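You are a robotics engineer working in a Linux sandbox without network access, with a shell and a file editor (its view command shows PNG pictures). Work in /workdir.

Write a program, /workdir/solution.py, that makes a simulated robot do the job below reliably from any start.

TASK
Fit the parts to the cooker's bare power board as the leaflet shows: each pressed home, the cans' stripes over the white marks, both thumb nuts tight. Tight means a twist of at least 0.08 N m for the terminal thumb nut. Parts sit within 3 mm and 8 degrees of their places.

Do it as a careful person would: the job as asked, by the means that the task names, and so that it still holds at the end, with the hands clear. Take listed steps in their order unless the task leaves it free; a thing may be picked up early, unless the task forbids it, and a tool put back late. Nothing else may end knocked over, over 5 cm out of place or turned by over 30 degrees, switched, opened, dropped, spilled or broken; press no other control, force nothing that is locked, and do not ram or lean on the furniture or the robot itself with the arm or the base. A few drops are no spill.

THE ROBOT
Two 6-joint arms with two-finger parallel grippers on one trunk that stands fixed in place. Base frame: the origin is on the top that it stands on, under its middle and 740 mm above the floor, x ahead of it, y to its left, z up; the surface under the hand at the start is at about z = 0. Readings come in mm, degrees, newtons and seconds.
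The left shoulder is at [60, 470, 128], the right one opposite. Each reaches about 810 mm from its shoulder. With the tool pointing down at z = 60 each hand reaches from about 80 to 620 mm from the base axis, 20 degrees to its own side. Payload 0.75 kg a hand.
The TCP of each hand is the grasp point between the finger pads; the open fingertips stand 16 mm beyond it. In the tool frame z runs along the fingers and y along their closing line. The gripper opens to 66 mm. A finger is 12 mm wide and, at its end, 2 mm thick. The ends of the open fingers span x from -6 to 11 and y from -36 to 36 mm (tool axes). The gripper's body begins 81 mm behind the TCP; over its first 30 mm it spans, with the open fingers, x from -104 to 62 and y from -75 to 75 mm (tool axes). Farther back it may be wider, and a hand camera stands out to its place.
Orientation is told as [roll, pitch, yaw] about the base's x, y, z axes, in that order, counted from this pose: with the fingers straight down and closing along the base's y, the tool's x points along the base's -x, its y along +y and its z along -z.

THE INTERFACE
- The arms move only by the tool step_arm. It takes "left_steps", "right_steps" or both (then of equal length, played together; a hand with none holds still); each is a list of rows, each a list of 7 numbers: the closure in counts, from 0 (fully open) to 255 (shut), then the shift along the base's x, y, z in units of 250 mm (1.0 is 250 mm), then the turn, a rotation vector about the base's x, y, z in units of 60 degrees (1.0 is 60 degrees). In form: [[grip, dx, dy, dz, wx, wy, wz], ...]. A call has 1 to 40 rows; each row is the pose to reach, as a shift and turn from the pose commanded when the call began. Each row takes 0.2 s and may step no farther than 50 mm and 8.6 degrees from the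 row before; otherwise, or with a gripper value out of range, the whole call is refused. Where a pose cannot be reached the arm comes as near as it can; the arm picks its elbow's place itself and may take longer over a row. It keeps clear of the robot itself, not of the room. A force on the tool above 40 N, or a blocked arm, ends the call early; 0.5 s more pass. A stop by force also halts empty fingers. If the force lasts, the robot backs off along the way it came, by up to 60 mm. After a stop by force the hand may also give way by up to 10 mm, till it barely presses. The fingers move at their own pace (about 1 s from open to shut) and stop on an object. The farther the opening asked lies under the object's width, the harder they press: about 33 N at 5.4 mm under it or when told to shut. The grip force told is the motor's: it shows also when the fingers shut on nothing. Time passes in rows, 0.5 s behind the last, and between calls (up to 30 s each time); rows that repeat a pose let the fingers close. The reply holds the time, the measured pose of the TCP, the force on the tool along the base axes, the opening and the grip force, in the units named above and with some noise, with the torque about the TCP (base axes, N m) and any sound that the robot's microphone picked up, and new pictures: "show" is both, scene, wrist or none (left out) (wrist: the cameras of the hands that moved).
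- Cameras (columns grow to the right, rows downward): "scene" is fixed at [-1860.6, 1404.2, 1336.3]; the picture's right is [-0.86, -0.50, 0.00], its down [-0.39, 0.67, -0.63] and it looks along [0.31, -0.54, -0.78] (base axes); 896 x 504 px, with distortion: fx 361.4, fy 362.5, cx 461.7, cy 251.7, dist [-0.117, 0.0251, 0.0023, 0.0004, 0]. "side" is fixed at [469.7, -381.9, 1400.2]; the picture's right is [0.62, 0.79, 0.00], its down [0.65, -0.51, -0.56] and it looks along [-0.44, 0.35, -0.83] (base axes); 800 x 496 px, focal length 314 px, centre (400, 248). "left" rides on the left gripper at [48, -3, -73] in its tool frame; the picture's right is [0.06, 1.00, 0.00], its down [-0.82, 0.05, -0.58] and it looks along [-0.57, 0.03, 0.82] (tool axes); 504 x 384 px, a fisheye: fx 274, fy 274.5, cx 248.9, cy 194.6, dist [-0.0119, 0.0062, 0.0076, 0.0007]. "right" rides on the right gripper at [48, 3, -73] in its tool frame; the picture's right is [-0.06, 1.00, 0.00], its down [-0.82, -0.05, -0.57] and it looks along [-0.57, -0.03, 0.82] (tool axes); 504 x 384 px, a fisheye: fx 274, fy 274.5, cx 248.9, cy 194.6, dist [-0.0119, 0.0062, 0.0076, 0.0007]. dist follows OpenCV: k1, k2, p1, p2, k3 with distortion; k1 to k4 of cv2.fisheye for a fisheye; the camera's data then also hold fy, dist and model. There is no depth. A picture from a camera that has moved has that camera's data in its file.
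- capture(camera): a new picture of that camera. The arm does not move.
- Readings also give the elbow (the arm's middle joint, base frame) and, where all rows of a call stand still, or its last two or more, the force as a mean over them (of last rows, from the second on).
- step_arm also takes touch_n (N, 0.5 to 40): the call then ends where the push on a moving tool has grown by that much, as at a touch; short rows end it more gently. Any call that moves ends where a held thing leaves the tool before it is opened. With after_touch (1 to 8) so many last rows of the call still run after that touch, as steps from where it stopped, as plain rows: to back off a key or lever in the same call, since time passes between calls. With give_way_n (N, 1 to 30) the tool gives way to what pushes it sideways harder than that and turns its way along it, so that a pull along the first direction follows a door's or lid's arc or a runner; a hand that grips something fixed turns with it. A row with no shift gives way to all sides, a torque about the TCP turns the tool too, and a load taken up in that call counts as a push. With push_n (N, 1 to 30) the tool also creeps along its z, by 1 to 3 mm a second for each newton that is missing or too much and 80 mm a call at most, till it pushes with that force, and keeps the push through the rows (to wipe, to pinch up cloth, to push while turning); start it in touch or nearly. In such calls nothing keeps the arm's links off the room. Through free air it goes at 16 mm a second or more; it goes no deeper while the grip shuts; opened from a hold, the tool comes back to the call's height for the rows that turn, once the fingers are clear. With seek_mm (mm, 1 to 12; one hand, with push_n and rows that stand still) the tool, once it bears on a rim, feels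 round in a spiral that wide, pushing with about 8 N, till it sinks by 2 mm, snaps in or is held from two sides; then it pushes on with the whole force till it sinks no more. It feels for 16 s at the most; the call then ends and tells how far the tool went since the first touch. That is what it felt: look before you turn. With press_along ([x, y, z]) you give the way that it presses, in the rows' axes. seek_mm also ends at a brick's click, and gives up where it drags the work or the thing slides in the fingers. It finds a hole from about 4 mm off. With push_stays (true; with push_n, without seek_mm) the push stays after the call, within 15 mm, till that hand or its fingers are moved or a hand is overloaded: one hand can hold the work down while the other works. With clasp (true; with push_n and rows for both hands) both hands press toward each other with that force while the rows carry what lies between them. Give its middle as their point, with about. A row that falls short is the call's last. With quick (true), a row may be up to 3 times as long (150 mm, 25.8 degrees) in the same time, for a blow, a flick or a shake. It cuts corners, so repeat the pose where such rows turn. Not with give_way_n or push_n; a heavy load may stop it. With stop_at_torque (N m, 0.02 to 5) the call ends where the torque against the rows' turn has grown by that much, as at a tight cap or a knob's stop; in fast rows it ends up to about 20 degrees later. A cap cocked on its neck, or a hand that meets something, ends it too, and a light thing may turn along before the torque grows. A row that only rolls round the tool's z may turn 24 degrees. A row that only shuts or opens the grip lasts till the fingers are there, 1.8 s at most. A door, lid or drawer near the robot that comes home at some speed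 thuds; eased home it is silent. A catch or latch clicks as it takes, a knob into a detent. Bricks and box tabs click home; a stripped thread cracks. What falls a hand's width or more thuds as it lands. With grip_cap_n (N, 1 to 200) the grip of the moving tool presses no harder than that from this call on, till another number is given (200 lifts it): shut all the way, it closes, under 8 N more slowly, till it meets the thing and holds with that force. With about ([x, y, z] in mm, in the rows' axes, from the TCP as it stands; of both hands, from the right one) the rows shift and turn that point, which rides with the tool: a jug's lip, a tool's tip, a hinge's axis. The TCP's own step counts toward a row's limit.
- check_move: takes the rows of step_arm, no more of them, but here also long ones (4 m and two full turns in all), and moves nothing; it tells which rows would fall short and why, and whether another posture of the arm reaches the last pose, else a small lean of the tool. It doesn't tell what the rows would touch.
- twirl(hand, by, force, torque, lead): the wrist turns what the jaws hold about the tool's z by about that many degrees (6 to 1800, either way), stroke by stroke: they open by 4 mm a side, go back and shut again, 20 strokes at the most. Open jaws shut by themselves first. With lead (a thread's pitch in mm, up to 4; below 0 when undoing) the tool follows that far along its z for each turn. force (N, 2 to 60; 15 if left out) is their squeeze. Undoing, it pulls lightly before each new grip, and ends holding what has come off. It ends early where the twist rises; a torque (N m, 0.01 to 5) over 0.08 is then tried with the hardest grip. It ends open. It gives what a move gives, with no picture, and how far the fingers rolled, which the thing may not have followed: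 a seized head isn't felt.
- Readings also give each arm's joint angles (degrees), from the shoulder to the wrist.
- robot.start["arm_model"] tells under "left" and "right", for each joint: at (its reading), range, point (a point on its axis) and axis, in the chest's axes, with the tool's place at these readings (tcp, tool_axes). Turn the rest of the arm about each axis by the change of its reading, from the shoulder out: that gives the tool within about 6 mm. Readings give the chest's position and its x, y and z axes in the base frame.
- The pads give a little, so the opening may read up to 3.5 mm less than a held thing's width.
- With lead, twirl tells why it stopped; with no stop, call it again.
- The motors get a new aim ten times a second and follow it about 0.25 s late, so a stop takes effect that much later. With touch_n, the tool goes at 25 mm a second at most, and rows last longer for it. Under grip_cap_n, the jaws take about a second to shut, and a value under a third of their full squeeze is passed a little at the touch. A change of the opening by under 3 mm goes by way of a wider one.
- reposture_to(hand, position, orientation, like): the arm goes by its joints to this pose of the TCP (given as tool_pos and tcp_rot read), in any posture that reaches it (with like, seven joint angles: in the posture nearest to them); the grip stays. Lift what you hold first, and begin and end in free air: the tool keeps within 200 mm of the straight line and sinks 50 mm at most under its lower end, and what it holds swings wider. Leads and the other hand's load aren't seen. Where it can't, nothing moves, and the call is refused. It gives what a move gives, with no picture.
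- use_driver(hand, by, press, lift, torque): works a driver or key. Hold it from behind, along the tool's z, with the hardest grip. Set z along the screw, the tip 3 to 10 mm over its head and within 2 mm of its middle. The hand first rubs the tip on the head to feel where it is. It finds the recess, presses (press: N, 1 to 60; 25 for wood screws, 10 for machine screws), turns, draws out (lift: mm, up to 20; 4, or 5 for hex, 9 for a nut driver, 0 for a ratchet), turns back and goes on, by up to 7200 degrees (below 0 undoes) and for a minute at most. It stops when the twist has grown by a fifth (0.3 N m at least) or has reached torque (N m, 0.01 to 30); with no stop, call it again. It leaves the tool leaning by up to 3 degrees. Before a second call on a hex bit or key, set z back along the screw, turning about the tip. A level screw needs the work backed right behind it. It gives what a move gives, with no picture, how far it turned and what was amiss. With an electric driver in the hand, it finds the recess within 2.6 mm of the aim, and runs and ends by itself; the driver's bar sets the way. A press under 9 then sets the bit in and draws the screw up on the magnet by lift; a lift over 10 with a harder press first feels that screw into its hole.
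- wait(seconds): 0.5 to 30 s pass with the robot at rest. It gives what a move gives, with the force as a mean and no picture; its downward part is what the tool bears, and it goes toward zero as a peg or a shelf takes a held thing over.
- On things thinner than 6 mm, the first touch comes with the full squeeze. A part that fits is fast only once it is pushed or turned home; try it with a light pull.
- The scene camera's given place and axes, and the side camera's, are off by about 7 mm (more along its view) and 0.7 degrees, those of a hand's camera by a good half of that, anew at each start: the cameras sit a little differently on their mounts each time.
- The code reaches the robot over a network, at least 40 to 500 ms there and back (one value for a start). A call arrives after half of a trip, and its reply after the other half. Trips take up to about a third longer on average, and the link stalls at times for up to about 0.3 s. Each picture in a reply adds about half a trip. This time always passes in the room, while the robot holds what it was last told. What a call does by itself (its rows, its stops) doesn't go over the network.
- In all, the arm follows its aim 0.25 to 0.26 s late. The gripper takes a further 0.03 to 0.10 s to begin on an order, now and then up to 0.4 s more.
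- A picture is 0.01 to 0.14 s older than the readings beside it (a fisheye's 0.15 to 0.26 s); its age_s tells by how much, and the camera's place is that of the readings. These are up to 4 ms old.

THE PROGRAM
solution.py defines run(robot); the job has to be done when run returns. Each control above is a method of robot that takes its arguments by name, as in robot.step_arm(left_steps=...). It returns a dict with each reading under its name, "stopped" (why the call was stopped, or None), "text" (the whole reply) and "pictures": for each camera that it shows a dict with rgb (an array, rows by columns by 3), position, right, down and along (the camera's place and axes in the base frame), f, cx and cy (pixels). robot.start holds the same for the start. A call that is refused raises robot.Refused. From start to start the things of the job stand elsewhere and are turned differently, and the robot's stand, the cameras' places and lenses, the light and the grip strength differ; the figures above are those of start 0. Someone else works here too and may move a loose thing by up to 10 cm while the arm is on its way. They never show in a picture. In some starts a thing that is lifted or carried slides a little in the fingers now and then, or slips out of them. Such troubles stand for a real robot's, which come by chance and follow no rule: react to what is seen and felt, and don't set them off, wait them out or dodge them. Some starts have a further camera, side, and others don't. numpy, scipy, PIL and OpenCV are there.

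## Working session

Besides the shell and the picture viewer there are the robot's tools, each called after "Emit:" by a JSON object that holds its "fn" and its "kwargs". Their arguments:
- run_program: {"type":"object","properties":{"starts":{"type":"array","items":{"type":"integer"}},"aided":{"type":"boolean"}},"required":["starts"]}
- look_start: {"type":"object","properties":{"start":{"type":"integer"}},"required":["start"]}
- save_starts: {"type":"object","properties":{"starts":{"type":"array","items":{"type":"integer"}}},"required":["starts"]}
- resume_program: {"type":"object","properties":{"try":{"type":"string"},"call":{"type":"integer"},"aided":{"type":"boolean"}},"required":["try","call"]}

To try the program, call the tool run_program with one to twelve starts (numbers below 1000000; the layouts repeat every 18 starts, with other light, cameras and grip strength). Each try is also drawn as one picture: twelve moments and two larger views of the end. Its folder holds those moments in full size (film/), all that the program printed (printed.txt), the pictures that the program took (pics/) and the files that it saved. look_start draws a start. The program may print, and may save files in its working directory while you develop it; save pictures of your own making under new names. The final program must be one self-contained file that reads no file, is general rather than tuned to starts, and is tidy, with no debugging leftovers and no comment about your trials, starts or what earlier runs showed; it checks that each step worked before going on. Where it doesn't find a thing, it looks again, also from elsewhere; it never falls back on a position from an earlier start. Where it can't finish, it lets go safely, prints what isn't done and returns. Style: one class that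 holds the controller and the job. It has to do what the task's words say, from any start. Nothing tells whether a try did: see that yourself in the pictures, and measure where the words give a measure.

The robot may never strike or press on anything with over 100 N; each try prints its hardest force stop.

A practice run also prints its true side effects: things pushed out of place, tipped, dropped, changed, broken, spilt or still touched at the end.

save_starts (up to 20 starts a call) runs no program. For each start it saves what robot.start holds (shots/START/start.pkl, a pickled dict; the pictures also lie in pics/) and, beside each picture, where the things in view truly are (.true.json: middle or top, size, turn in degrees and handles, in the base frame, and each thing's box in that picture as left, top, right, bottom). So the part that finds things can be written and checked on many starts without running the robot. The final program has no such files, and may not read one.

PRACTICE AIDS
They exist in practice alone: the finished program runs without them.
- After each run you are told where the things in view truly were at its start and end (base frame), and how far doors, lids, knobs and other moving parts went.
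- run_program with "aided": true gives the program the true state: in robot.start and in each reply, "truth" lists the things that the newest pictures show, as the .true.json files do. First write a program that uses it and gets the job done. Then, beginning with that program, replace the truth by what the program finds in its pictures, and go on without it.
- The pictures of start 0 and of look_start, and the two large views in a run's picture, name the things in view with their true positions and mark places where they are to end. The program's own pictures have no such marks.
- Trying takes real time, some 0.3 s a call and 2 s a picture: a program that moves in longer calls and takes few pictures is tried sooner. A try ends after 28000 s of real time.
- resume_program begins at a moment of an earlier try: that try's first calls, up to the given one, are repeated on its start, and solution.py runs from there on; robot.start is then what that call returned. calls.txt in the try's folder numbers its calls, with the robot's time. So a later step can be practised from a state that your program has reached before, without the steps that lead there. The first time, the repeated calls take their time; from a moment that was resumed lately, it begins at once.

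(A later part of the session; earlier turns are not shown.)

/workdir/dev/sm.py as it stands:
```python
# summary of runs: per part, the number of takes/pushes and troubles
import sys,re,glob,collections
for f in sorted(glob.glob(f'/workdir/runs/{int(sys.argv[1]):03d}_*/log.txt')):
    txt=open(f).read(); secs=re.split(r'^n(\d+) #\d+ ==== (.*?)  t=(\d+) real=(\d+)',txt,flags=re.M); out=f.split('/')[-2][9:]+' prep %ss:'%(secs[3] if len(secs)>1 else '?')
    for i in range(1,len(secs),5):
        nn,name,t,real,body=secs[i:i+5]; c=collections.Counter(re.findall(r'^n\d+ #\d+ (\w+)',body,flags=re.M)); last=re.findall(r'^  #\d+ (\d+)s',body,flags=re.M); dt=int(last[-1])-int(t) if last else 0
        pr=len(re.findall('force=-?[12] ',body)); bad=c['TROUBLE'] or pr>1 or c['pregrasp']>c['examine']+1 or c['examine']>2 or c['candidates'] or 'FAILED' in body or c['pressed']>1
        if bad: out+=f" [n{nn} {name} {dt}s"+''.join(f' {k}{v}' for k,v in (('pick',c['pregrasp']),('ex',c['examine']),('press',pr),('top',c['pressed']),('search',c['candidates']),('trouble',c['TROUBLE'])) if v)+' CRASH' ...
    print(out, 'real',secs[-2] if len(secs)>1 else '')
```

Emit:
{"fn": "run_program", "kwargs": {"starts": [90,91,92,93,94,95,96,97,98,99,100,102]}}

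```text
start 90: the program ran to its end; ended at 3083 s after 1331 calls; force stops 0; side effects: none; picture: runs/029_start90/film.png
truly, at the start (base frame, mm): power transistor middle [178.0, -250.0, 29.0], turned -90.0 degrees; bridge rectifier middle [288.0, -190.0, 29.0], turned -90.0 degrees; finned heat sink middle [161.0, 297.0, 20.0], turned -141.0 degrees; black box capacitor middle [373.0, -355.0, 9.0], turned -104.0 degrees; blue box capacitor middle [120.0, 218.0, 19.0], turned -24.0 degrees; ring choke middle [282.0, -327.0, 13.0], turned 90.0 degrees; yellow box capacitor middle [130.0, -331.0, 13.0], turned 115.0 degrees; disc varistor middle [233.0, 225.0, 27.0], turned -90.0 degrees; brown can capacitor middle [444.0, 7.0, 8.0], turned 1.0 degrees; small transformer middle [104.0, 85.0, 12.0], turned -95.0 degrees; blue can capacitor middle [216.0, -149.0, 18.0], turned 112.0 degrees; blue can capacitor middle [230.0, -338.0, 6.0], turned -101.0 degrees; round buzzer middle [437.0, -121.0, 7.0], turned -75.0 degrees; spring clip middle [144.0, -35.0, 26.0], turned -90.0 degrees; spring clip middle [144.0, -85.0, 26.0], turned -90.0 degrees; terminal thumb nut middle [225.0, 191.0, 27.0], turned -56.0 degrees
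truly, at the end (base frame, mm): power transistor middle [292.0, -22.0, 51.0], turned -90.0 degrees; bridge rectifier middle [292.0, -63.0, 50.0], turned -90.0 degrees; finned heat sink middle [310.0, -45.0, 51.0], turned -90.0 degrees; black box capacitor middle [313.0, 31.0, 52.0], turned 90.0 degrees; blue box capacitor middle [277.0, 30.0, 51.0], turned 90.0 degrees; ring choke middle [295.0, 72.0, 56.0], turned -90.0 degrees; yellow box capacitor middle [245.0, 64.0, 50.0], turned -90.0 degrees; disc varistor middle [211.0, 14.0, 48.0], turned -90.0 degrees; brown can capacitor middle [243.0, 18.0, 52.0], turned -90.0 degrees; small transformer middle [249.0, -20.0, 47.0], turned 90.0 degrees; blue can capacitor middle [213.0, -55.0, 49.0], turned -90.0 degrees; blue can capacitor middle [213.0, -22.0, 49.0], turned -90.0 degrees; round buzzer middle [251.0, -57.0, 44.0], turned -90.0 degrees; spring clip middle [293.0, -63.0, 60.0], turned 90.0 degrees; spring clip middle [293.0, -23.0, 60.0], turned 89.0 degrees; terminal thumb nut middle [219.0, -102.0, 62.0], turned -73.0 degrees
Setback: the right hand missed the buzzer.
Setback: the buzzer sticks fast.
NOT FITTED []

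start 91: the program ran to its end; ended at 2689 s after 1072 calls; force stops 0; side effects: none; picture: runs/029_start91/film.png
truly, at the start (base frame, mm): power transistor middle [128.0, -200.0, 29.0], turned -90.0 degrees; bridge rectifier middle [238.0, -140.0, 29.0], turned -90.0 degrees; finned heat sink middle [51.0, 334.0, 16.0], turned -143.0 degrees; black box capacitor middle [360.0, -265.0, 13.0], turned 88.0 degrees; blue box capacitor middle [326.0, 171.0, 19.0], turned -155.0 degrees; ring choke middle [75.0, -301.0, 7.0], turned 73.0 degrees; yellow box capacitor middle [400.0, -34.0, 7.0], turned -122.0 degrees; disc varistor middle [183.0, 275.0, 27.0], turned -90.0 degrees; blue can capacitor middle [155.0, 318.0, 18.0], turned -176.0 degrees; blue can capacitor middle [320.0, -255.0, 18.0], turned 151.0 degrees; round buzzer middle [395.0, 162.0, 7.0], turned -98.0 degrees; spring clip middle [94.0, -35.0, 26.0], turned -90.0 degrees; terminal thumb nut middle [288.0, 227.0, 27.0], turned -13.0 degrees; terminal thumb nut middle [164.0, -200.0, 27.0], turned 63.0 degrees; power board leaflet middle [523.0, 91.0, 133.0], turned -90.0 degrees; circuit board holder middle [213.0, 35.0, 38.0], turned -90.0 degrees
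truly, at the end (base frame, mm): finned heat sink middle [260.0, 5.0, 51.0], turned -90.0 degrees; black box capacitor middle [263.0, 80.0, 52.0], turned -90.0 degrees; blue box capacitor middle [227.0, 79.0, 51.0], turned 90.0 degrees; ring choke middle [245.0, 122.0, 56.0], turned -90.0 degrees; yellow box capacitor middle [195.0, 113.0, 50.0], turned 90.0 degrees; disc varistor middle [161.0, 63.0, 48.0], turned 90.0 degrees; brown can capacitor middle [193.0, 67.0, 51.0], turned -90.0 degrees; small transformer middle [199.0, 29.0, 47.0], turned 90.0 degrees; blue can capacitor middle [163.0, -6.0, 49.0], turned -90.0 degrees; blue can capacitor middle [163.0, 27.0, 49.0], turned -90.0 degrees; round buzzer middle [201.0, -9.0, 44.0], turned -90.0 degrees; terminal thumb nut middle [169.0, -52.0, 62.0], turned 27.0 degrees; ceramic fuse middle [161.0, 107.0, 49.0], turned -90.0 degrees; power board leaflet middle [523.0, 91.0, 133.0], turned -90.0 degrees; circuit board holder middle [213.0, 35.0, 38.0], turned -90.0 degrees
Setback: the left hand did not get to [  8. 333.  53.].
NOT FITTED []

start 92: the program ran to its end; ended at 2529 s after 1157 calls; force stops 0; side effects: none; picture: runs/029_start92/film.png
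truly, at the start (base frame, mm): power transistor middle [178.0, -200.0, 29.0], turned -90.0 degrees; bridge rectifier middle [288.0, -140.0, 29.0], turned -90.0 degrees; finned heat sink middle [432.0, 129.0, 22.0], turned -69.0 degrees; black box capacitor middle [299.0, -306.0, 9.0], turned -174.0 degrees; blue box capacitor middle [134.0, 235.0, 19.0], turned 90.0 degrees; ring choke middle [392.0, 28.0, 19.0], turned -120.0 degrees; yellow box capacitor middle [392.0, -157.0, 19.0], turned -155.0 degrees; disc varistor middle [233.0, 275.0, 27.0], turned -90.0 degrees; brown can capacitor middle [242.0, -290.0, 8.0], turned -72.0 degrees; small transformer middle [77.0, 271.0, 12.0], turned -131.0 degrees; blue can capacitor middle [108.0, 164.0, 6.0], turned -4.0 degrees; blue can capacitor middle [111.0, -265.0, 6.0], turned -164.0 degrees; round buzzer middle [164.0, 353.0, 7.0], turned 117.0 degrees; spring clip middle [144.0, 15.0, 26.0], turned -90.0 degrees; spring clip middle [144.0, -35.0, 26.0], turned -90.0 degrees; terminal thumb nut middle [219.0, 242.0, 27.0], turned -8.0 degrees
truly, at the end (base frame, mm): power transistor middle [292.0, 27.0, 50.0], turned 90.0 degrees; bridge rectifier middle [292.0, -14.0, 50.0], turned -90.0 degrees; finned heat sink middle [309.0, 5.0, 51.0], turned -90.0 degrees; black box capacitor middle [313.0, 80.0, 52.0], turned 90.0 degrees; blue box capacitor middle [277.0, 79.0, 52.0], turned 90.0 degrees; ring choke middle [294.0, 122.0, 56.0], turned 90.0 degrees; yellow box capacitor middle [245.0, 113.0, 50.0], turned -90.0 degrees; disc varistor middle [211.0, 63.0, 48.0], turned 90.0 degrees; brown can capacitor middle [243.0, 68.0, 51.0], turned -90.0 degrees; small transformer middle [249.0, 28.0, 47.0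], turned -90.0 degrees; blue can capacitor middle [212.0, 26.0, 49.0], turned -90.0 degrees; blue can capacitor middle [212.0, -7.0, 49.0], turned -90.0 degrees; round buzzer middle [250.0, -9.0, 44.0], turned 90.0 degrees; spring clip middle [293.0, -13.0, 60.0], turned -91.0 degrees; spring clip middle [293.0, 27.0, 60.0], turned -90.0 degrees; terminal thumb nut middle [218.0, -52.0, 62.0], turned 147.0 degrees
Setback: the right hand missed the blue can.
NOT FITTED []

start 93: the program ran to its end; ended at 2385 s after 983 calls; force stops 0; side effects: none; picture: runs/029_start93/film.png
truly, at the start (base frame, mm): power transistor middle [128.0, -200.0, 29.0], turned -90.0 degrees; bridge rectifier middle [238.0, -140.0, 29.0], turned -90.0 degrees; finned heat sink middle [208.0, 343.0, 21.0], turned 53.0 degrees; black box capacitor middle [306.0, -37.0, 24.0], turned 91.0 degrees; blue box capacitor middle [284.0, 321.0, 19.0], turned 179.0 degrees; ring choke middle [390.0, -49.0, 7.0], turned -116.0 degrees; yellow box capacitor middle [314.0, -320.0, 7.0], turned -161.0 degrees; disc varistor middle [183.0, 275.0, 27.0], turned -90.0 degrees; brown can capacitor middle [378.0, -139.0, 8.0], turned -142.0 degrees; small transformer middle [341.0, 178.0, 24.0], turned 91.0 degrees; blue can capacitor middle [294.0, 169.0, 18.0], turned -179.0 degrees; round buzzer middle [372.0, 142.0, 7.0], turned 179.0 degrees; terminal thumb nut middle [192.0, 232.0, 27.0], turned 82.0 degrees; terminal thumb nut middle [293.0, -218.0, 27.0], turned -115.0 degrees; circuit board holder middle [213.0, 35.0, 38.0], turned -90.0 degrees; power board leaflet middle [520.0, 42.0, 133.0], turned -93.0 degrees
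truly, at the end (base frame, mm): finned heat sink middle [259.0, 5.0, 51.0], turned -90.0 degrees; black box capacitor middle [263.0, 80.0, 52.0], turned -90.0 degrees; blue box capacitor middle [227.0, 79.0, 51.0], turned -90.0 degrees; ring choke middle [245.0, 122.0, 56.0], turned -90.0 degrees; yellow box capacitor middle [195.0, 113.0, 50.0], turned 90.0 degrees; disc varistor middle [161.0, 63.0, 48.0], turned 90.0 degrees; brown can capacitor middle [193.0, 67.0, 51.0], turned -90.0 degrees; small transformer middle [199.0, 29.0, 47.0], turned 90.0 degrees; blue can capacitor middle [163.0, 27.0, 49.0], turned -90.0 degrees; blue can capacitor middle [162.0, -6.0, 49.0], turned -90.0 degrees; terminal thumb nut middle [168.0, -52.0, 62.0], turned 131.0 degrees; ceramic fuse middle [161.0, 107.0, 49.0], turned -90.0 degrees; power board leaflet middle [521.0, 43.0, 133.0], turned -93.0 degrees; circuit board holder middle [213.0, 35.0, 38.0], turned -90.0 degrees
NOT FITTED []

start 94: the program ran to its end; ended at 2672 s after 1180 calls; force stops 0; side effects: none; picture: runs/029_start94/film.png
truly, at the start (base frame, mm): bridge rectifier middle [238.0, -140.0, 29.0], turned -90.0 degrees; finned heat sink middle [37.0, 157.0, 15.0], turned -99.0 degrees; black box capacitor middle [375.0, -85.0, 18.0], turned -45.0 degrees; blue box capacitor middle [349.0, 87.0, 19.0], turned 144.0 degrees; ring choke middle [275.0, -292.0, 7.0], turned -180.0 degrees; yellow box capacitor middle [77.0, -258.0, 19.0], turned -136.0 degrees; disc varistor middle [183.0, 275.0, 27.0], turned -90.0 degrees; brown can capacitor middle [379.0, -50.0, 8.0], turned 145.0 degrees; small transformer middle [381.0, 109.0, 8.0], turned 77.0 degrees; blue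 can capacitor middle [249.0, 418.0, 6.0], turned -79.0 degrees; blue can capacitor middle [362.0, 1.0, 6.0], turned 91.0 degrees; round buzzer middle [152.0, 171.0, 19.0], turned -178.0 degrees; terminal thumb nut middle [288.0, 205.0, 27.0], turned 83.0 degrees; terminal thumb nut middle [300.0, -169.0, 27.0], turned 54.0 degrees; power board leaflet middle [506.0, 109.0, 133.0], turned -91.0 degrees; circuit board holder middle [213.0, 35.0, 38.0], turned -90.0 degrees
truly, at the end (base frame, mm): finned heat sink middle [259.0, 4.0, 51.0], turned -91.0 degrees; black box capacitor middle [262.0, 79.0, 52.0], turned 90.0 degrees; blue box capacitor middle [226.0, 79.0, 51.0], turned 90.0 degrees; ring choke middle [244.0, 121.0, 56.0], turned -90.0 degrees; yellow box capacitor middle [194.0, 113.0, 50.0], turned 90.0 degrees; disc varistor middle [160.0, 63.0, 48.0], turned -90.0 degrees; brown can capacitor middle [192.0, 67.0, 52.0], turned -90.0 degrees; small transformer middle [198.0, 29.0, 47.0], turned 90.0 degrees; blue can capacitor middle [162.0, 26.0, 49.0], turned -90.0 degrees; blue can capacitor middle [162.0, -6.0, 49.0], turned -90.0 degrees; round buzzer middle [200.0, -9.0, 44.0], turned -90.0 degrees; terminal thumb nut middle [220.0, -53.0, 62.0], turned -62.0 degrees; terminal thumb nut middle [168.0, -53.0, 62.0], turned 6.0 degrees; ceramic fuse middle [160.0, 106.0, 49.0], turned -90.0 degrees; power board leaflet middle [506.0, 109.0, 133.0], turned -91.0 degrees; circuit board holder middle [212.0, 34.0, 38.0], turned -90.0 degrees
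NOT FITTED []

start 95: the program ran to its end; ended at 2721 s after 1244 calls; force stops 0; side effects: none; picture: runs/029_start95/film.png
truly, at the start (base frame, mm): power transistor middle [228.0, -200.0, 29.0], turned -90.0 degrees; bridge rectifier middle [338.0, -140.0, 29.0], turned -90.0 degrees; finned heat sink middle [167.0, 204.0, 22.0], turned 6.0 degrees; black box capacitor middle [486.0, -238.0, 9.0], turned 64.0 degrees; blue box capacitor middle [471.0, 287.0, 7.0], turned 152.0 degrees; ring choke middle [501.0, 71.0, 7.0], turned -174.0 degrees; yellow box capacitor middle [395.0, -257.0, 19.0], turned -109.0 degrees; disc varistor middle [283.0, 275.0, 27.0], turned -90.0 degrees; brown can capacitor middle [474.0, -181.0, 8.0], turned 66.0 degrees; small transformer middle [225.0, 375.0, 12.0], turned 162.0 degrees; blue can capacitor middle [437.0, 0.0, 18.0], turned 8.0 degrees; blue can capacitor middle [231.0, -247.0, 18.0], turned 135.0 degrees; round buzzer middle [436.0, -35.0, 21.0], turned 129.0 degrees; spring clip middle [194.0, 15.0, 26.0], turned -90.0 degrees; spring clip middle [194.0, -35.0, 26.0], turned -90.0 degrees; terminal thumb nut middle [310.0, 258.0, 27.0], turned -109.0 degrees
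truly, at the end (base frame, mm): finned heat sink middle [363.0, 6.0, 51.0], turned -89.0 degrees; black box capacitor middle [365.0, 82.0, 52.0], turned -89.0 degrees; blue box capacitor middle [329.0, 80.0, 51.0], turned -89.0 degrees; ring choke middle [346.0, 123.0, 56.0], turned -89.0 degrees; yellow box capacitor middle [296.0, 114.0, 50.0], turned 91.0 degrees; disc varistor middle [263.0, 63.0, 48.0], turned 91.0 degrees; brown can capacitor middle [295.0, 68.0, 52.0], turned -89.0 degrees; small transformer middle [302.0, 29.0, 47.0], turned 91.0 degrees; blue can capacitor middle [266.0, 26.0, 49.0], turned -89.0 degrees; blue can capacitor middle [266.0, -6.0, 49.0], turned -89.0 degrees; spring clip middle [347.0, -12.0, 60.0], turned 91.0 degrees; terminal thumb nut middle [325.0, -51.0, 62.0], turned -142.0 degrees; ceramic fuse middle [262.0, 107.0, 49.0], turned 91.0 degrees; circuit board holder middle [316.0, 36.0, 38.0], turned -89.0 degrees; circuit job board middle [308.0, 36.0, 16.0], turned -90.0 degrees
Setback: the buzzer left the fingers.
Setback: the right hand missed the blue can.
NOT FITTED []

start 96: the program ran to its end; ended at 2948 s after 1218 calls; force stops 0; side effects: none; picture: runs/029_start96/film.png
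truly, at the start (base frame, mm): power transistor middle [178.0, -250.0, 29.0], turned -90.0 degrees; bridge rectifier middle [288.0, -190.0, 29.0], turned -90.0 degrees; finned heat sink middle [417.0, 46.0, 23.0], turned -131.0 degrees; black box capacitor middle [375.0, -358.0, 9.0], turned 9.0 degrees; blue box capacitor middle [409.0, 215.0, 15.0], turned -98.0 degrees; ring choke middle [136.0, -270.0, 19.0], turned -92.0 degrees; yellow box capacitor middle [174.0, -333.0, 12.0], turned 66.0 degrees; disc varistor middle [233.0, 225.0, 27.0], turned -90.0 degrees; brown can capacitor middle [306.0, -359.0, 8.0], turned 149.0 degrees; small transformer middle [215.0, 308.0, 10.0], turned -28.0 degrees; blue can capacitor middle [144.0, 154.0, 20.0], turned -101.0 degrees; blue can capacitor middle [397.0, -208.0, 18.0], turned -171.0 degrees; round buzzer middle [267.0, 307.0, 7.0], turned 117.0 degrees; spring clip middle [144.0, -35.0, 26.0], turned -90.0 degrees; spring clip middle [144.0, -85.0, 26.0], turned -90.0 degrees; terminal thumb nut middle [279.0, 241.0, 27.0], turned -46.0 degrees
truly, at the end (base frame, mm): power transistor middle [291.0, -25.0, 50.0], turned 90.0 degrees; finned heat sink middle [309.0, -48.0, 51.0], turned -90.0 degrees; black box capacitor middle [312.0, 27.0, 53.0], turned -90.0 degrees; blue box capacitor middle [276.0, 27.0, 51.0], turned 90.0 degrees; ring choke middle [294.0, 69.0, 56.0], turned 90.0 degrees; yellow box capacitor middle [244.0, 61.0, 50.0], turned 90.0 degrees; disc varistor middle [210.0, 11.0, 48.0], turned 90.0 degrees; brown can capacitor middle [242.0, 15.0, 51.0], turned -90.0 degrees; small transformer middle [248.0, -23.0, 47.0], turned -90.0 degrees; blue can capacitor middle [212.0, -26.0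, 49.0], turned -90.0 degrees; blue can capacitor middle [211.0, -58.0, 49.0], turned -90.0 degrees; round buzzer middle [249.0, -60.0, 44.0], turned 90.0 degrees; terminal thumb nut middle [269.0, -104.0, 62.0], turned -138.0 degrees; terminal thumb nut middle [217.0, -104.0, 62.0], turned -111.0 degrees; ceramic fuse middle [210.0, 55.0, 49.0], turned -90.0 degrees; power board leaflet middle [552.0, -82.0, 133.0], turned -89.0 degrees
Setback: the buzzer sticks fast.
Setback: the right hand missed the buzzer.
NOT FITTED []

start 97: the program ran to its end; ended at 2530 s after 1157 calls; force stops 0; side effects: none; picture: runs/029_start97/film.png
truly, at the start (base frame, mm): power transistor middle [228.0, -200.0, 29.0], turned -90.0 degrees; bridge rectifier middle [338.0, -140.0, 29.0], turned -90.0 degrees; finned heat sink middle [462.0, 79.0, 17.0], turned -97.0 degrees; black box capacitor middle [287.0, -223.0, 31.0], turned -76.0 degrees; blue box capacitor middle [227.0, 359.0, 12.0], turned -127.0 degrees; ring choke middle [288.0, -291.0, 7.0], turned -10.0 degrees; yellow box capacitor middle [130.0, -156.0, 15.0], turned 168.0 degrees; disc varistor middle [283.0, 275.0, 27.0], turned -90.0 degrees; brown can capacitor middle [205.0, -319.0, 8.0], turned 81.0 degrees; small transformer middle [461.0, 308.0, 12.0], turned -109.0 degrees; blue can capacitor middle [474.0, 284.0, 6.0], turned -150.0 degrees; blue can capacitor middle [183.0, 208.0, 18.0], turned 92.0 degrees; round buzzer middle [205.0, 153.0, 21.0], turned 41.0 degrees; spring clip middle [194.0, 15.0, 26.0], turned -90.0 degrees; spring clip middle [194.0, -35.0, 26.0], turned -90.0 degrees; terminal thumb nut middle [376.0, 265.0, 27.0], turned -154.0 degrees
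truly, at the end (base frame, mm): power transistor middle [342.0, 27.0, 50.0], turned 90.0 degrees; bridge rectifier middle [342.0, -13.0, 50.0], turned -90.0 degrees; finned heat sink middle [360.0, 5.0, 51.0], turned -90.0 degrees; black box capacitor middle [363.0, 80.0, 53.0], turned -90.0 degrees; blue box capacitor middle [327.0, 79.0, 51.0], turned 90.0 degrees; ring choke middle [345.0, 122.0, 56.0], turned -90.0 degrees; yellow box capacitor middle [295.0, 113.0, 50.0], turned -90.0 degrees; disc varistor middle [261.0, 63.0, 48.0], turned 90.0 degrees; brown can capacitor middle [293.0, 67.0, 51.0], turned -90.0 degrees; small transformer middle [299.0, 29.0, 47.0], turned -90.0 degrees; blue can capacitor middle [263.0, 27.0, 49.0], turned -90.0 degrees; blue can capacitor middle [263.0, -6.0, 49.0], turned -90.0 degrees; round buzzer middle [301.0, -8.0, 44.0], turned 90.0 degrees; spring clip middle [344.0, -13.0, 60.0], turned 90.0 degrees; spring clip middle [344.0, 27.0, 60.0], turned -90.0 degrees; terminal thumb nut middle [321.0, -52.0, 62.0], turned 172.0 degrees
NOT FITTED []

start 98: the program ran to its end; ended at 2790 s after 1107 calls; force stops 0; side effects: none; picture: runs/029_start98/film.png
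truly, at the start (base frame, mm): power transistor middle [178.0, -200.0, 29.0], turned -90.0 degrees; bridge rectifier middle [288.0, -140.0, 29.0], turned -90.0 degrees; finned heat sink middle [121.0, 222.0, 21.0], turned 88.0 degrees; black box capacitor middle [427.0, 100.0, 17.0], turned -99.0 degrees; blue box capacitor middle [326.0, 324.0, 19.0], turned -169.0 degrees; ring choke middle [72.0, -344.0, 15.0], turned 137.0 degrees; yellow box capacitor middle [427.0, -175.0, 7.0], turned -80.0 degrees; disc varistor middle [233.0, 275.0, 27.0], turned -90.0 degrees; brown can capacitor middle [412.0, -6.0, 8.0], turned -144.0 degrees; small transformer middle [206.0, 375.0, 12.0], turned -59.0 degrees; blue can capacitor middle [183.0, 238.0, 28.0], turned -60.0 degrees; round buzzer middle [419.0, -105.0, 7.0], turned -175.0 degrees; spring clip middle [144.0, 15.0, 26.0], turned -90.0 degrees; spring clip middle [144.0, -35.0, 26.0], turned -90.0 degrees; terminal thumb nut middle [367.0, 219.0, 27.0], turned 180.0 degrees; terminal thumb nut middle [217.0, -223.0, 27.0], turned 159.0 degrees
truly, at the end (base frame, mm): power transistor middle [292.0, 27.0, 50.0], turned 90.0 degrees; bridge rectifier middle [292.0, -13.0, 50.0], turned 90.0 degrees; finned heat sink middle [310.0, 5.0, 51.0], turned -90.0 degrees; black box capacitor middle [313.0, 79.0, 53.0], turned -90.0 degrees; blue box capacitor middle [277.0, 79.0, 51.0], turned -90.0 degrees; ring choke middle [294.0, 122.0, 56.0], turned 90.0 degrees; yellow box capacitor middle [245.0, 113.0, 50.0], turned 90.0 degrees; disc varistor middle [211.0, 63.0, 48.0], turned -90.0 degrees; brown can capacitor middle [243.0, 66.0, 51.0], turned -90.0 degrees; small transformer middle [249.0, 29.0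, 47.0], turned 90.0 degrees; blue can capacitor middle [213.0, 26.0, 49.0], turned -90.0 degrees; blue can capacitor middle [213.0, -5.0, 49.0], turned -90.0 degrees; round buzzer middle [251.0, -8.0, 44.0], turned 90.0 degrees; spring clip middle [293.0, -13.0, 60.0], turned -89.0 degrees; spring clip middle [293.0, 27.0, 60.0], turned 91.0 degrees; terminal thumb nut middle [270.0, -52.0, 62.0], turned 158.0 degrees
Setback: the right hand missed the brown can.
NOT FITTED []

start 99: the program ran to its end; ended at 2892 s after 1224 calls; force stops 0; side effects: none; picture: runs/029_start99/film.png
truly, at the start (base frame, mm): power transistor middle [228.0, -250.0, 29.0], turned -90.0 degrees; bridge rectifier middle [338.0, -190.0, 29.0], turned -90.0 degrees; finned heat sink middle [471.0, 213.0, 13.0], turned -87.0 degrees; black box capacitor middle [485.0, -15.0, 9.0], turned -137.0 degrees; blue box capacitor middle [134.0, 174.0, 7.0], turned 16.0 degrees; ring choke middle [283.0, -366.0, 7.0], turned 45.0 degrees; yellow box capacitor middle [459.0, -296.0, 14.0], turned -134.0 degrees; disc varistor middle [283.0, 225.0, 27.0], turned -90.0 degrees; brown can capacitor middle [465.0, -161.0, 8.0], turned 85.0 degrees; small transformer middle [183.0, 246.0, 24.0], turned -14.0 degrees; blue can capacitor middle [205.0, 122.0, 20.0], turned -5.0 degrees; blue can capacitor middle [200.0, 83.0, 18.0], turned 0.0 degrees; round buzzer middle [282.0, 272.0, 21.0], turned 171.0 degrees; spring clip middle [194.0, -35.0, 26.0], turned -90.0 degrees; spring clip middle [194.0, -85.0, 26.0], turned -90.0 degrees; terminal thumb nut middle [245.0, 221.0, 27.0], turned 7.0 degrees
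truly, at the end (base frame, mm): finned heat sink middle [360.0, -45.0, 51.0], turned -90.0 degrees; black box capacitor middle [363.0, 29.0, 52.0], turned 90.0 degrees; blue box capacitor middle [327.0, 29.0, 51.0], turned 90.0 degrees; ring choke middle [345.0, 72.0, 56.0], turned -90.0 degrees; yellow box capacitor middle [295.0, 63.0, 50.0], turned 90.0 degrees; disc varistor middle [261.0, 14.0, 48.0], turned 90.0 degrees; brown can capacitor middle [293.0, 17.0, 51.0], turned -90.0 degrees; small transformer middle [299.0, -21.0, 47.0], turned 90.0 degrees; blue can capacitor middle [263.0, -23.0, 49.0], turned -90.0 degrees; blue can capacitor middle [263.0, -56.0, 49.0], turned -90.0 degrees; round buzzer middle [301.0, -58.0, 44.0], turned -90.0 degrees; terminal thumb nut middle [269.0, -102.0, 62.0], turned 102.0 degrees; ceramic fuse middle [261.0, 57.0, 49.0], turned 90.0 degrees; circuit board holder middle [313.0, -15.0, 38.0], turned -90.0 degrees; power board leaflet middle [616.0, -84.0, 133.0], turned -88.0 degrees
Setback: the nut was not found.
Setback: the nut was not found.
Setback: the nut was not found.
Setback: the nut was not found.
Setback: the nut was not found.
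NOT FITTED ['nut']

start 100: the program ran to its end; ended at 2844 s after 1039 calls; force stops 0; side effects: none; picture: runs/029_start100/film.png
truly, at the start (base frame, mm): power transistor middle [178.0, -250.0, 29.0], turned -90.0 degrees; bridge rectifier middle [288.0, -190.0, 29.0], turned -90.0 degrees; finned heat sink middle [381.0, 189.0, 30.0], turned -20.0 degrees; black box capacitor middle [366.0, -327.0, 13.0], turned 1.0 degrees; blue box capacitor middle [295.0, 298.0, 11.0], turned -180.0 degrees; ring choke middle [131.0, -286.0, 19.0], turned -171.0 degrees; yellow box capacitor middle [219.0, -311.0, 19.0], turned -85.0 degrees; disc varistor middle [233.0, 225.0, 27.0], turned -90.0 degrees; brown can capacitor middle [265.0, -362.0, 8.0], turned -101.0 degrees; small transformer middle [412.0, 43.0, 12.0], turned -162.0 degrees; blue can capacitor middle [439.0, -85.0, 6.0], turned -38.0 degrees; spring clip middle [144.0, -35.0, 26.0], turned -90.0 degrees; spring clip middle [144.0, -85.0, 26.0], turned -90.0 degrees; terminal thumb nut middle [226.0, 190.0, 27.0], turned 41.0 degrees; terminal thumb nut middle [228.0, -272.0, 27.0], turned 162.0 degrees; ceramic fuse middle [143.0, 35.0, 25.0], turned -90.0 degrees
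truly, at the end (base frame, mm): finned heat sink middle [308.0, -44.0, 51.0], turned -90.0 degrees; black box capacitor middle [311.0, 31.0, 52.0], turned -90.0 degrees; blue box capacitor middle [275.0, 31.0, 51.0], turned 90.0 degrees; ring choke middle [292.0, 73.0, 56.0], turned 90.0 degrees; yellow box capacitor middle [243.0, 64.0, 50.0], turned -90.0 degrees; disc varistor middle [209.0, 14.0, 48.0], turned 90.0 degrees; brown can capacitor middle [241.0, 18.0, 51.0], turned -90.0 degrees; small transformer middle [247.0, -20.0, 47.0], turned -90.0 degrees; blue can capacitor middle [211.0, -22.0, 49.0], turned -90.0 degrees; blue can capacitor middle [211.0, -55.0, 49.0], turned -90.0 degrees; round buzzer middle [249.0, -57.0, 44.0], turned -90.0 degrees; terminal thumb nut middle [269.0, -101.0, 62.0], turned -4.0 degrees; terminal thumb nut middle [217.0, -101.0, 62.0], turned 7.0 degrees; ceramic fuse middle [209.0, 57.0, 49.0], turned -90.0 degrees
NOT FITTED []

start 102: the program ran to its end; ended at 2617 s after 1107 calls; force stops 0; side effects: none; picture: runs/029_start102/film.png
truly, at the start (base frame, mm): power transistor middle [128.0, -250.0, 29.0], turned -90.0 degrees; bridge rectifier middle [238.0, -190.0, 29.0], turned -90.0 degrees; finned heat sink middle [372.0, 140.0, 13.0], turned 102.0 degrees; black box capacitor middle [306.0, -330.0, 13.0], turned -3.0 degrees; blue box capacitor middle [47.0, 267.0, 7.0], turned -88.0 degrees; ring choke middle [321.0, -37.0, 19.0], turned -177.0 degrees; disc varistor middle [183.0, 225.0, 27.0], turned -90.0 degrees; brown can capacitor middle [94.0, -331.0, 8.0], turned -78.0 degrees; blue can capacitor middle [229.0, 295.0, 6.0], turned -69.0 degrees; spring clip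 middle [94.0, -85.0, 26.0], turned -90.0 degrees; terminal thumb nut middle [210.0, 194.0, 27.0], turned 112.0 degrees; terminal thumb nut middle [194.0, -206.0, 27.0], turned 123.0 degrees
truly, at the end (base frame, mm): finned heat sink middle [259.0, -46.0, 51.0], turned -90.0 degrees; black box capacitor middle [262.0, 29.0, 52.0], turned -90.0 degrees; blue box capacitor middle [226.0, 29.0, 51.0], turned 90.0 degrees; ring choke middle [244.0, 71.0, 56.0], turned -90.0 degrees; yellow box capacitor middle [194.0, 63.0, 50.0], turned 90.0 degrees; disc varistor middle [160.0, 13.0, 48.0], turned -90.0 degrees; brown can capacitor middle [192.0, 16.0, 51.0], turned -90.0 degrees; small transformer middle [198.0, -22.0, 47.0], turned 90.0 degrees; blue can capacitor middle [162.0, -57.0, 49.0], turned -90.0 degrees; blue can capacitor middle [162.0, -23.0, 49.0], turned -90.0 degrees; terminal thumb nut middle [168.0, -103.0, 62.0], turned -84.0 degrees; ceramic fuse middle [160.0, 56.0, 50.0], turned -90.0 degrees; supply job board middle [413.0, 415.0, -169.0], turned -90.0 degrees
Setback: the right hand missed the blue can.
Setback: the right hand missed the brown can.
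NOT FITTED []
```

```bash
cd /workdir/dev; timeout 100 python3 sm.py 29; grep -h "CRASH" ../runs/029_*/log.txt | cut -c1-400; grep -v "^  #\|^  view" ../runs/029_start99/log.txt | grep -n "nut" | cut -c1-220 | head -50
```

```text
100 prep 410s: [n75 heat sink 226s pick3 ex3 press1] [n107 clip 118s pick1 press3 top2] real 4363
102 prep 365s: [n107 clip 135s pick1 press3 top2] [n143 clip 137s pick1 press3 top2] [n343 blue can 132s pick3 ex1 press1 trouble1] [n401 brown can 164s pick3 ex1 press1 trouble1] [n463 blue box 117s pick2 ex1 press2] real 4066
90 prep 406s: [n81 heat sink 173s pick3 ex2 press2 top1] [n135 clip 115s pick1 press3 top2] [n308 buzzer 500s pick8 ex5 press3 top1 trouble2] real 4625
91 prep 389s: [n76 heat sink 213s pick3 ex2 press2 top1 trouble1] real 4185
92 prep 349s: [n100 clip 116s pick1 press3 top2] [n348 blue can 187s pick4 ex2 press1 trouble1] real 3951
93 prep 385s: real 3846
94 prep 389s: [n108 clip 168s pick1 ex2 press3 top2] [n454 blue box 130s pick2 ex1 press2] real 4182
95 prep 392s: [n80 heat sink 138s pick1 ex3 press1] [n120 clip 133s pick1 press3 top2] [n152 clip 128s pick1 press3 top2] [n345 buzzer 225s pick3 ex1 press1 search1 trouble1] [n420 blue can 165s pick3 ex2 press1 trouble1] real 4065
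96 prep 421s: [n121 clip 134s pick1 press3 top2] [n300 buzzer 578s pick7 ex6 press4 trouble2] real 4635
97 prep 347s: [n74 heat sink 147s pick2 ex1 press2 top1] [n104 clip 130s pick1 press3 top2] real 4018
98 prep 388s: [n114 clip 138s pick1 press3 top2] [n367 brown can 247s pick3 ex1 press1 trouble1] real 4167
99 prep 344s: [n135 nut 913s pick1 ex1 search12 trouble5 CRASH FAILED] real 4382
CRASH     self.park(self.other(arm))     ~~~~~~~~~^^^^^^^^^^^^^^^^^   File "solution.py", line 2282, in park     if self.tag and self.reply['clock'] > self.until: self.until = 1e9; raise Cap('cap')                                                                         ^^^^^^^^^^^^^^^^ <run_path>.Cap: cap 
10:n10 #45 candidates nut  found=[(28, 333, -255), (59, 238, 221), (18, 332, -253)]
11:n11 #45 candidates nut  found=[(28, 333, -255), (18, 332, -253), (10, 333, -254)]
15:n15 #55 inspect nut at[333.5 -253.6 26.7] up[0.0 0.0 1.0] score=79.63 share=0.75 lead=21.31
27:n27 #92 inspect nut at[239.0 221.4 25.9] up[0.0 0.0 1.0] score=95.89 share=0.81 lead=27.71
136:n135 #261 ==== nut  t=678 real=1199
150:n149 #283 nut  short=-0.52 off=[0.8 -1.4 8.5]
158:n157 #289 nut  short=0.04 off=[0.5 -0.9 8.0]
171:n170 #311 nut  short=2.67 off=[-0.3 -0.2 5.3]
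179:n178 #322 candidates nut  found=[(1, 365, -138)]
183:n181 #353 candidates nut  found=[(0, 535, 117)]
185:n182 #377 candidates nut  found=[(1, 334, -69), (0, 358, -88)]
194:n191 #383 TROUBLE  why=the nut was not found
196:n192 #408 candidates nut  found=[(0, 530, 119)]
198:n193 #432 candidates nut  found=[(0, 358, -87)]
199:n194 #432 TROUBLE  why=the nut was not found
200:n195 #454 candidates nut  found=[(0, 545, 118)]
202:n196 #478 candidates nut  found=[]
203:n197 #478 TROUBLE  why=the nut was not found
205:n198 #502 candidates nut  found=[(0, 545, 117)]
207:n199 #526 candidates nut  found=[(1, 359, -87), (1, 336, -74)]
224:n216 #538 TROUBLE  why=the nut was not found
225:n217 #560 candidates nut  found=[(0, 545, 116)]
227:n218 #584 candidates nut  found=[]
228:n219 #584 TROUBLE  why=the nut was not found
230:n220 #608 candidates nut  found=[(0, 544, 118)]
232:FAILED nut
233:n221 #619 ==== nut  t=1591 real=2456
250:n238 #645 nut  short=3.14 off=[0.4 0.8 4.9]
```

```bash
cd /workdir/dev; grep -v "^  #\|^  view" ../runs/029_start99/log.txt | sed -n 136,226p | cut -c1-200; timeout 200 python3 nv.py r18 s220 29:99 168 171 172 173 174 175 176 177
```

```text
n135 #261 ==== nut  t=678 real=1199
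n136 #265 again d[0.3 0.4 -0.1] r[-0.6 0.1 0.1] score=90.91 share=0.78
n137 #265 misfit  beside=332.11 above=-35.55 turned=1.42
n138 #265 chain L 5.8 (w16 t30 p[0.0 0.0 7.0]) picktilt 29 
n139 #267 pregrasp d[0.4 0.3 0.2] r[-0.0 0.0 -0.1] share=0.85 opening=30.00
n140 #274 take  off=[0.4 0.5 -0.3] opening=14.80 width=16.00
n141 #276 feel d[-0.5 -0.6 1.1] r[-0.3 0.3 -0.0] best=0 score=88.42 share=0.86
n142 #276 chain L 4.3 (w16 t30 p[0.8 1.0 5.9]) 
n143 #277 anchor  match=0.84 area=1825 way=[0.8 -0.0 0.6] yaw=-0.12
n144 #277 feel d[0.2 0.1 -0.3] r[0.0 -0.1 -0.0] best=0 score=75.21 share=0.85
n145 #277 hover  miss=[-0.0 0.9 25.5]
n146 #282 anchor  match=0.84 area=2473 way=[0.8 0.2 1.1] yaw=-0.32
n147 #282 feel d[0.0 -0.0 -0.0] r[0.0 -0.0 -0.0] best=0 score=57.38 share=0.83
n148 #282 hover  miss=[0.2 -0.3 0.8]
n149 #283 nut  short=-0.52 off=[0.8 -1.4 8.5]
n150 #285 chain L 4.2 (w16 t30 p[0.6 0.9 6.2]) 
n151 #286 anchor  match=0.84 area=2006 way=[0.6 0.0 1.0] yaw=-0.24
n152 #286 feel d[-0.0 0.0 -0.0] r[0.0 -0.0 -0.0] best=0 score=70.83 share=0.85
n153 #286 hover  miss=[-0.2 0.7 20.7]
n154 #288 anchor  match=0.85 area=2516 way=[0.8 0.2 1.1] yaw=-0.27
n155 #288 feel d[0.0 -0.0 0.0] r[-0.0 -0.0 -0.0] best=0 score=57.66 share=0.84
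n156 #288 hover  miss=[-0.1 -0.3 -0.3]
n157 #289 nut  short=0.04 off=[0.5 -0.9 8.0]
n158 #291 chain L 4.2 (w16 t30 p[0.6 0.9 6.2]) 
n159 #296 examine d[0.2 -0.5 0.0] r[-0.4 1.3 0.0] sure=False slid=False sc=[41.8 58.9]
n160 #296 chain L 3.8 (w16 t29 p[0.6 0.9 6.3]) 
n161 #298 anchor  match=0.83 area=1879 way=[0.9 0.2 0.6] yaw=0.02
n162 #298 feel d[-0.0 0.0 0.0] r[0.2 -0.2 -0.0] best=0 score=71.43 share=0.85
n163 #298 hover  miss=[-0.4 0.9 27.7]
n164 #305 anchor  match=0.85 area=2538 way=[0.5 0.2 1.1] yaw=-0.34
n165 #305 feel d[0.0 -0.0 -0.0] r[0.1 -0.1 -0.0] best=0 score=56.81 share=0.83
n166 #305 hover  miss=[0.5 -0.6 -0.2]
n167 #310 anchor  match=0.85 area=2591 way=[0.7 0.0 1.2] yaw=-0.27
n168 #310 feel d[0.1 0.0 -0.1] r[0.1 -0.1 -0.0] best=0 score=56.80 share=0.84
n169 #310 hover  miss=[-0.3 0.6 -1.1]
n170 #311 nut  short=2.67 off=[-0.3 -0.2 5.3]
n171 #318 anchor  match=0.78 area=7651 way=[0.2 -0.1 1.0] yaw=0.12
n172 #318 anchor  match=0.78 area=6936 way=[0.5 1.1 0.2] yaw=0.02
n173 #318 anchor  match=0.87 area=8431 way=[0.3 0.0 -0.2] yaw=0.15
n174 #318 inspect at[315.9 -101.2 65.7] up[-0.0 -0.0 1.0] score=9.20 share=0.65 lead=21.87
n175 #322 anchor  match=0.76 area=17101 way=[0.3 0.4 -0.7] yaw=-0.13
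n176 #322 anchor  match=0.79 area=10237 way=[0.5 0.4 0.2] yaw=0.07
n177 #322 anchor  match=0.84 area=17169 way=[-0.6 0.4 -0.3] yaw=0.02
n178 #322 candidates nut  found=[(1, 365, -138)]
n179 #325 inspect at[365.1 -138.5 19.0] up[0.5 -0.8 -0.2] score=2.53 share=0.31 lead=3.22
n180 #329 inspect at[365.6 -138.7 18.3] up[-0.6 0.8 -0.3] score=-11.44 share=0.27 lead=2.19
! #342 r survey_views/look_from/travel right hand out of reach, approached as far as the arm can: row 15 (row 15: the arm would meet the robot's body; short by 21.0 mm and 3.0 degrees)
n181 #353 candidates nut  found=[(0, 535, 117)]
! #366 r survey_views/look_from/travel right hand out of reach, approached as far as the arm can: row 13 (row 13: the arm would meet the robot's body; short by 10.0 mm and 2.0 degrees)
n182 #377 candidates nut  found=[(1, 334, -69), (0, 358, -88)]
n183 #380 anchor  match=0.69 area=10471 way=[-0.2 0.2 -0.1] yaw=-0.07
n184 #380 anchor  match=0.79 area=16123 way=[-0.4 -0.2 -0.7] yaw=0.10
n185 #380 anchor  match=0.92 area=9771 way=[-0.7 0.7 -0.1] yaw=0.12
n186 #380 inspect at[335.2 -66.0 47.3] up[-0.7 -0.7 -0.0] score=5.82 share=0.36 lead=4.31
n187 #383 anchor  match=0.90 area=12506 way=[-0.1 0.1 0.5] yaw=-0.00
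n188 #383 anchor  match=0.77 area=11354 way=[0.0 0.5 0.0] yaw=0.14
n189 #383 anchor  match=0.48 area=10888 way=[0.0 0.0 0.0] yaw=0.00
n190 #383 inspect at[334.5 -66.5 48.6] up[1.0 -0.0 -0.1] score=-1.00 share=0.36 lead=1.14
n191 #383 TROUBLE  why=the nut was not found
! #396 r survey_views/look_from/travel right hand out of reach, approached as far as the arm can: row 18 (row 18: the arm would meet the robot's body; short by 3.0 mm and 0.0 degrees)
n192 #408 candidates nut  found=[(0, 530, 119)]
! #421 r survey_views/look_from/travel right hand out of reach, approached as far as the arm can: row 13 (row 13: the arm would meet the robot's body; short by 8.0 mm and 1.0 degrees)
n193 #432 candidates nut  found=[(0, 358, -87)]
n194 #432 TROUBLE  why=the nut was not found
n195 #454 candidates nut  found=[(0, 545, 118)]
! #467 r survey_views/look_from/travel right hand out of reach, approached as far as the arm can: row 13 (row 13: the arm would meet the robot's body; short by 12.0 mm and 2.0 degrees)
n196 #478 candidates nut  found=[]
n197 #478 TROUBLE  why=the nut was not found
! #491 r survey_views/look_from/travel right hand out of reach, approached as far as the arm can: row 15 (row 15: the arm would meet the robot's body; short by 21.0 mm and 3.0 degrees)
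n198 #502 candidates nut  found=[(0, 545, 117)]
! #515 r survey_views/look_from/travel right hand out of reach, approached as far as the arm can: row 13 (row 13: the arm would meet the robot's body; short by 9.0 mm and 2.0 degrees)
n199 #526 candidates nut  found=[(1, 359, -87), (1, 336, -74)]
n200 #529 anchor  match=0.47 area=7762 way=[0.0 0.0 0.0] yaw=0.00
n201 #529 anchor  match=0.71 area=15208 way=[-0.4 0.1 -0.5] yaw=-0.08
n202 #529 anchor  match=0.93 area=3448 way=[-0.2 0.4 -0.2] yaw=-0.02
n203 #529 inspect at[361.8 -85.6 47.0] up[-0.9 0.3 -0.1] score=-4.85 share=0.36 lead=3.80
n204 #532 anchor  match=0.42 area=3113 way=[0.0 0.0 0.0] yaw=0.00
n205 #532 anchor  match=0.69 area=949 way=[-0.2 1.2 -0.6] yaw=-0.24
n206 #532 anchor  match=0.22 area=4785 way=[0.0 0.0 0.0] yaw=0.00
n207 #532 inspect at[360.5 -85.3 47.0] up[-0.9 -0.4 0.1] score=-7.63 share=0.34 lead=4.34
n208 #535 anchor  match=0.64 area=10346 way=[-1.2 0.2 -0.8] yaw=-0.42
n209 #535 anchor  match=0.77 area=8084 way=[0.2 0.5 -0.2] yaw=0.01
n210 #535 anchor  match=0.93 area=9195 way=[-0.5 0.7 -0.2] yaw=0.01
n211 #535 inspect at[335.1 -60.5 47.0] up[0.9 0.0 0.5] score=6.05 share=0.33 lead=7.17
n212 #538 anchor  match=0.89 area=12663 way=[0.1 0.1 0.6] yaw=0.05
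n213 #538 anchor  match=0.68 area=9576 way=[-0.3 0.5 1.0] yaw=0.01
n214 #538 anchor  match=0.47 area=12557 way=[0.0 0.0 0.0] yaw=0.00
n215 #538 inspect at[338.3 -74.7 45.4] up[0.9 0.4 0.0] score=9.92 share=0.35 lead=8.19
n216 #538 TROUBLE  why=the nut was not found
n217 #560 candidates nut  found=[(0, 545, 116)]
! #573 r survey_views/look_from/travel right hand out of reach, approached as far as the arm can: row 13 (row 13: the arm would meet the robot's body; short by 8.0 mm and 1.0 degrees)Traceback (most recent call last):
  File "/workdir/dev/nv.py", line 41, in <module>
    a,_,k=a.partition('.'); n,p,V=R.at(int(a)); ims+=[tile(v,p.kind,[n.T],size,reach=reach,label=f'{R.name} n{a} {n.what}') for i,v in enumerate(V) if not k or str(i) in k]
                                  ~~~~^^^^^^^^
  File "/workdir/dev/nv.py", line 21, in at
    n=s.N[nn]; Dbg.restore(s.F,n.state); s.F.reply=n.state['reply']; return n,s.F.parts[n.part],[s.view(i) for i in n.views]
      ~~~^^^^
KeyError: 171
```

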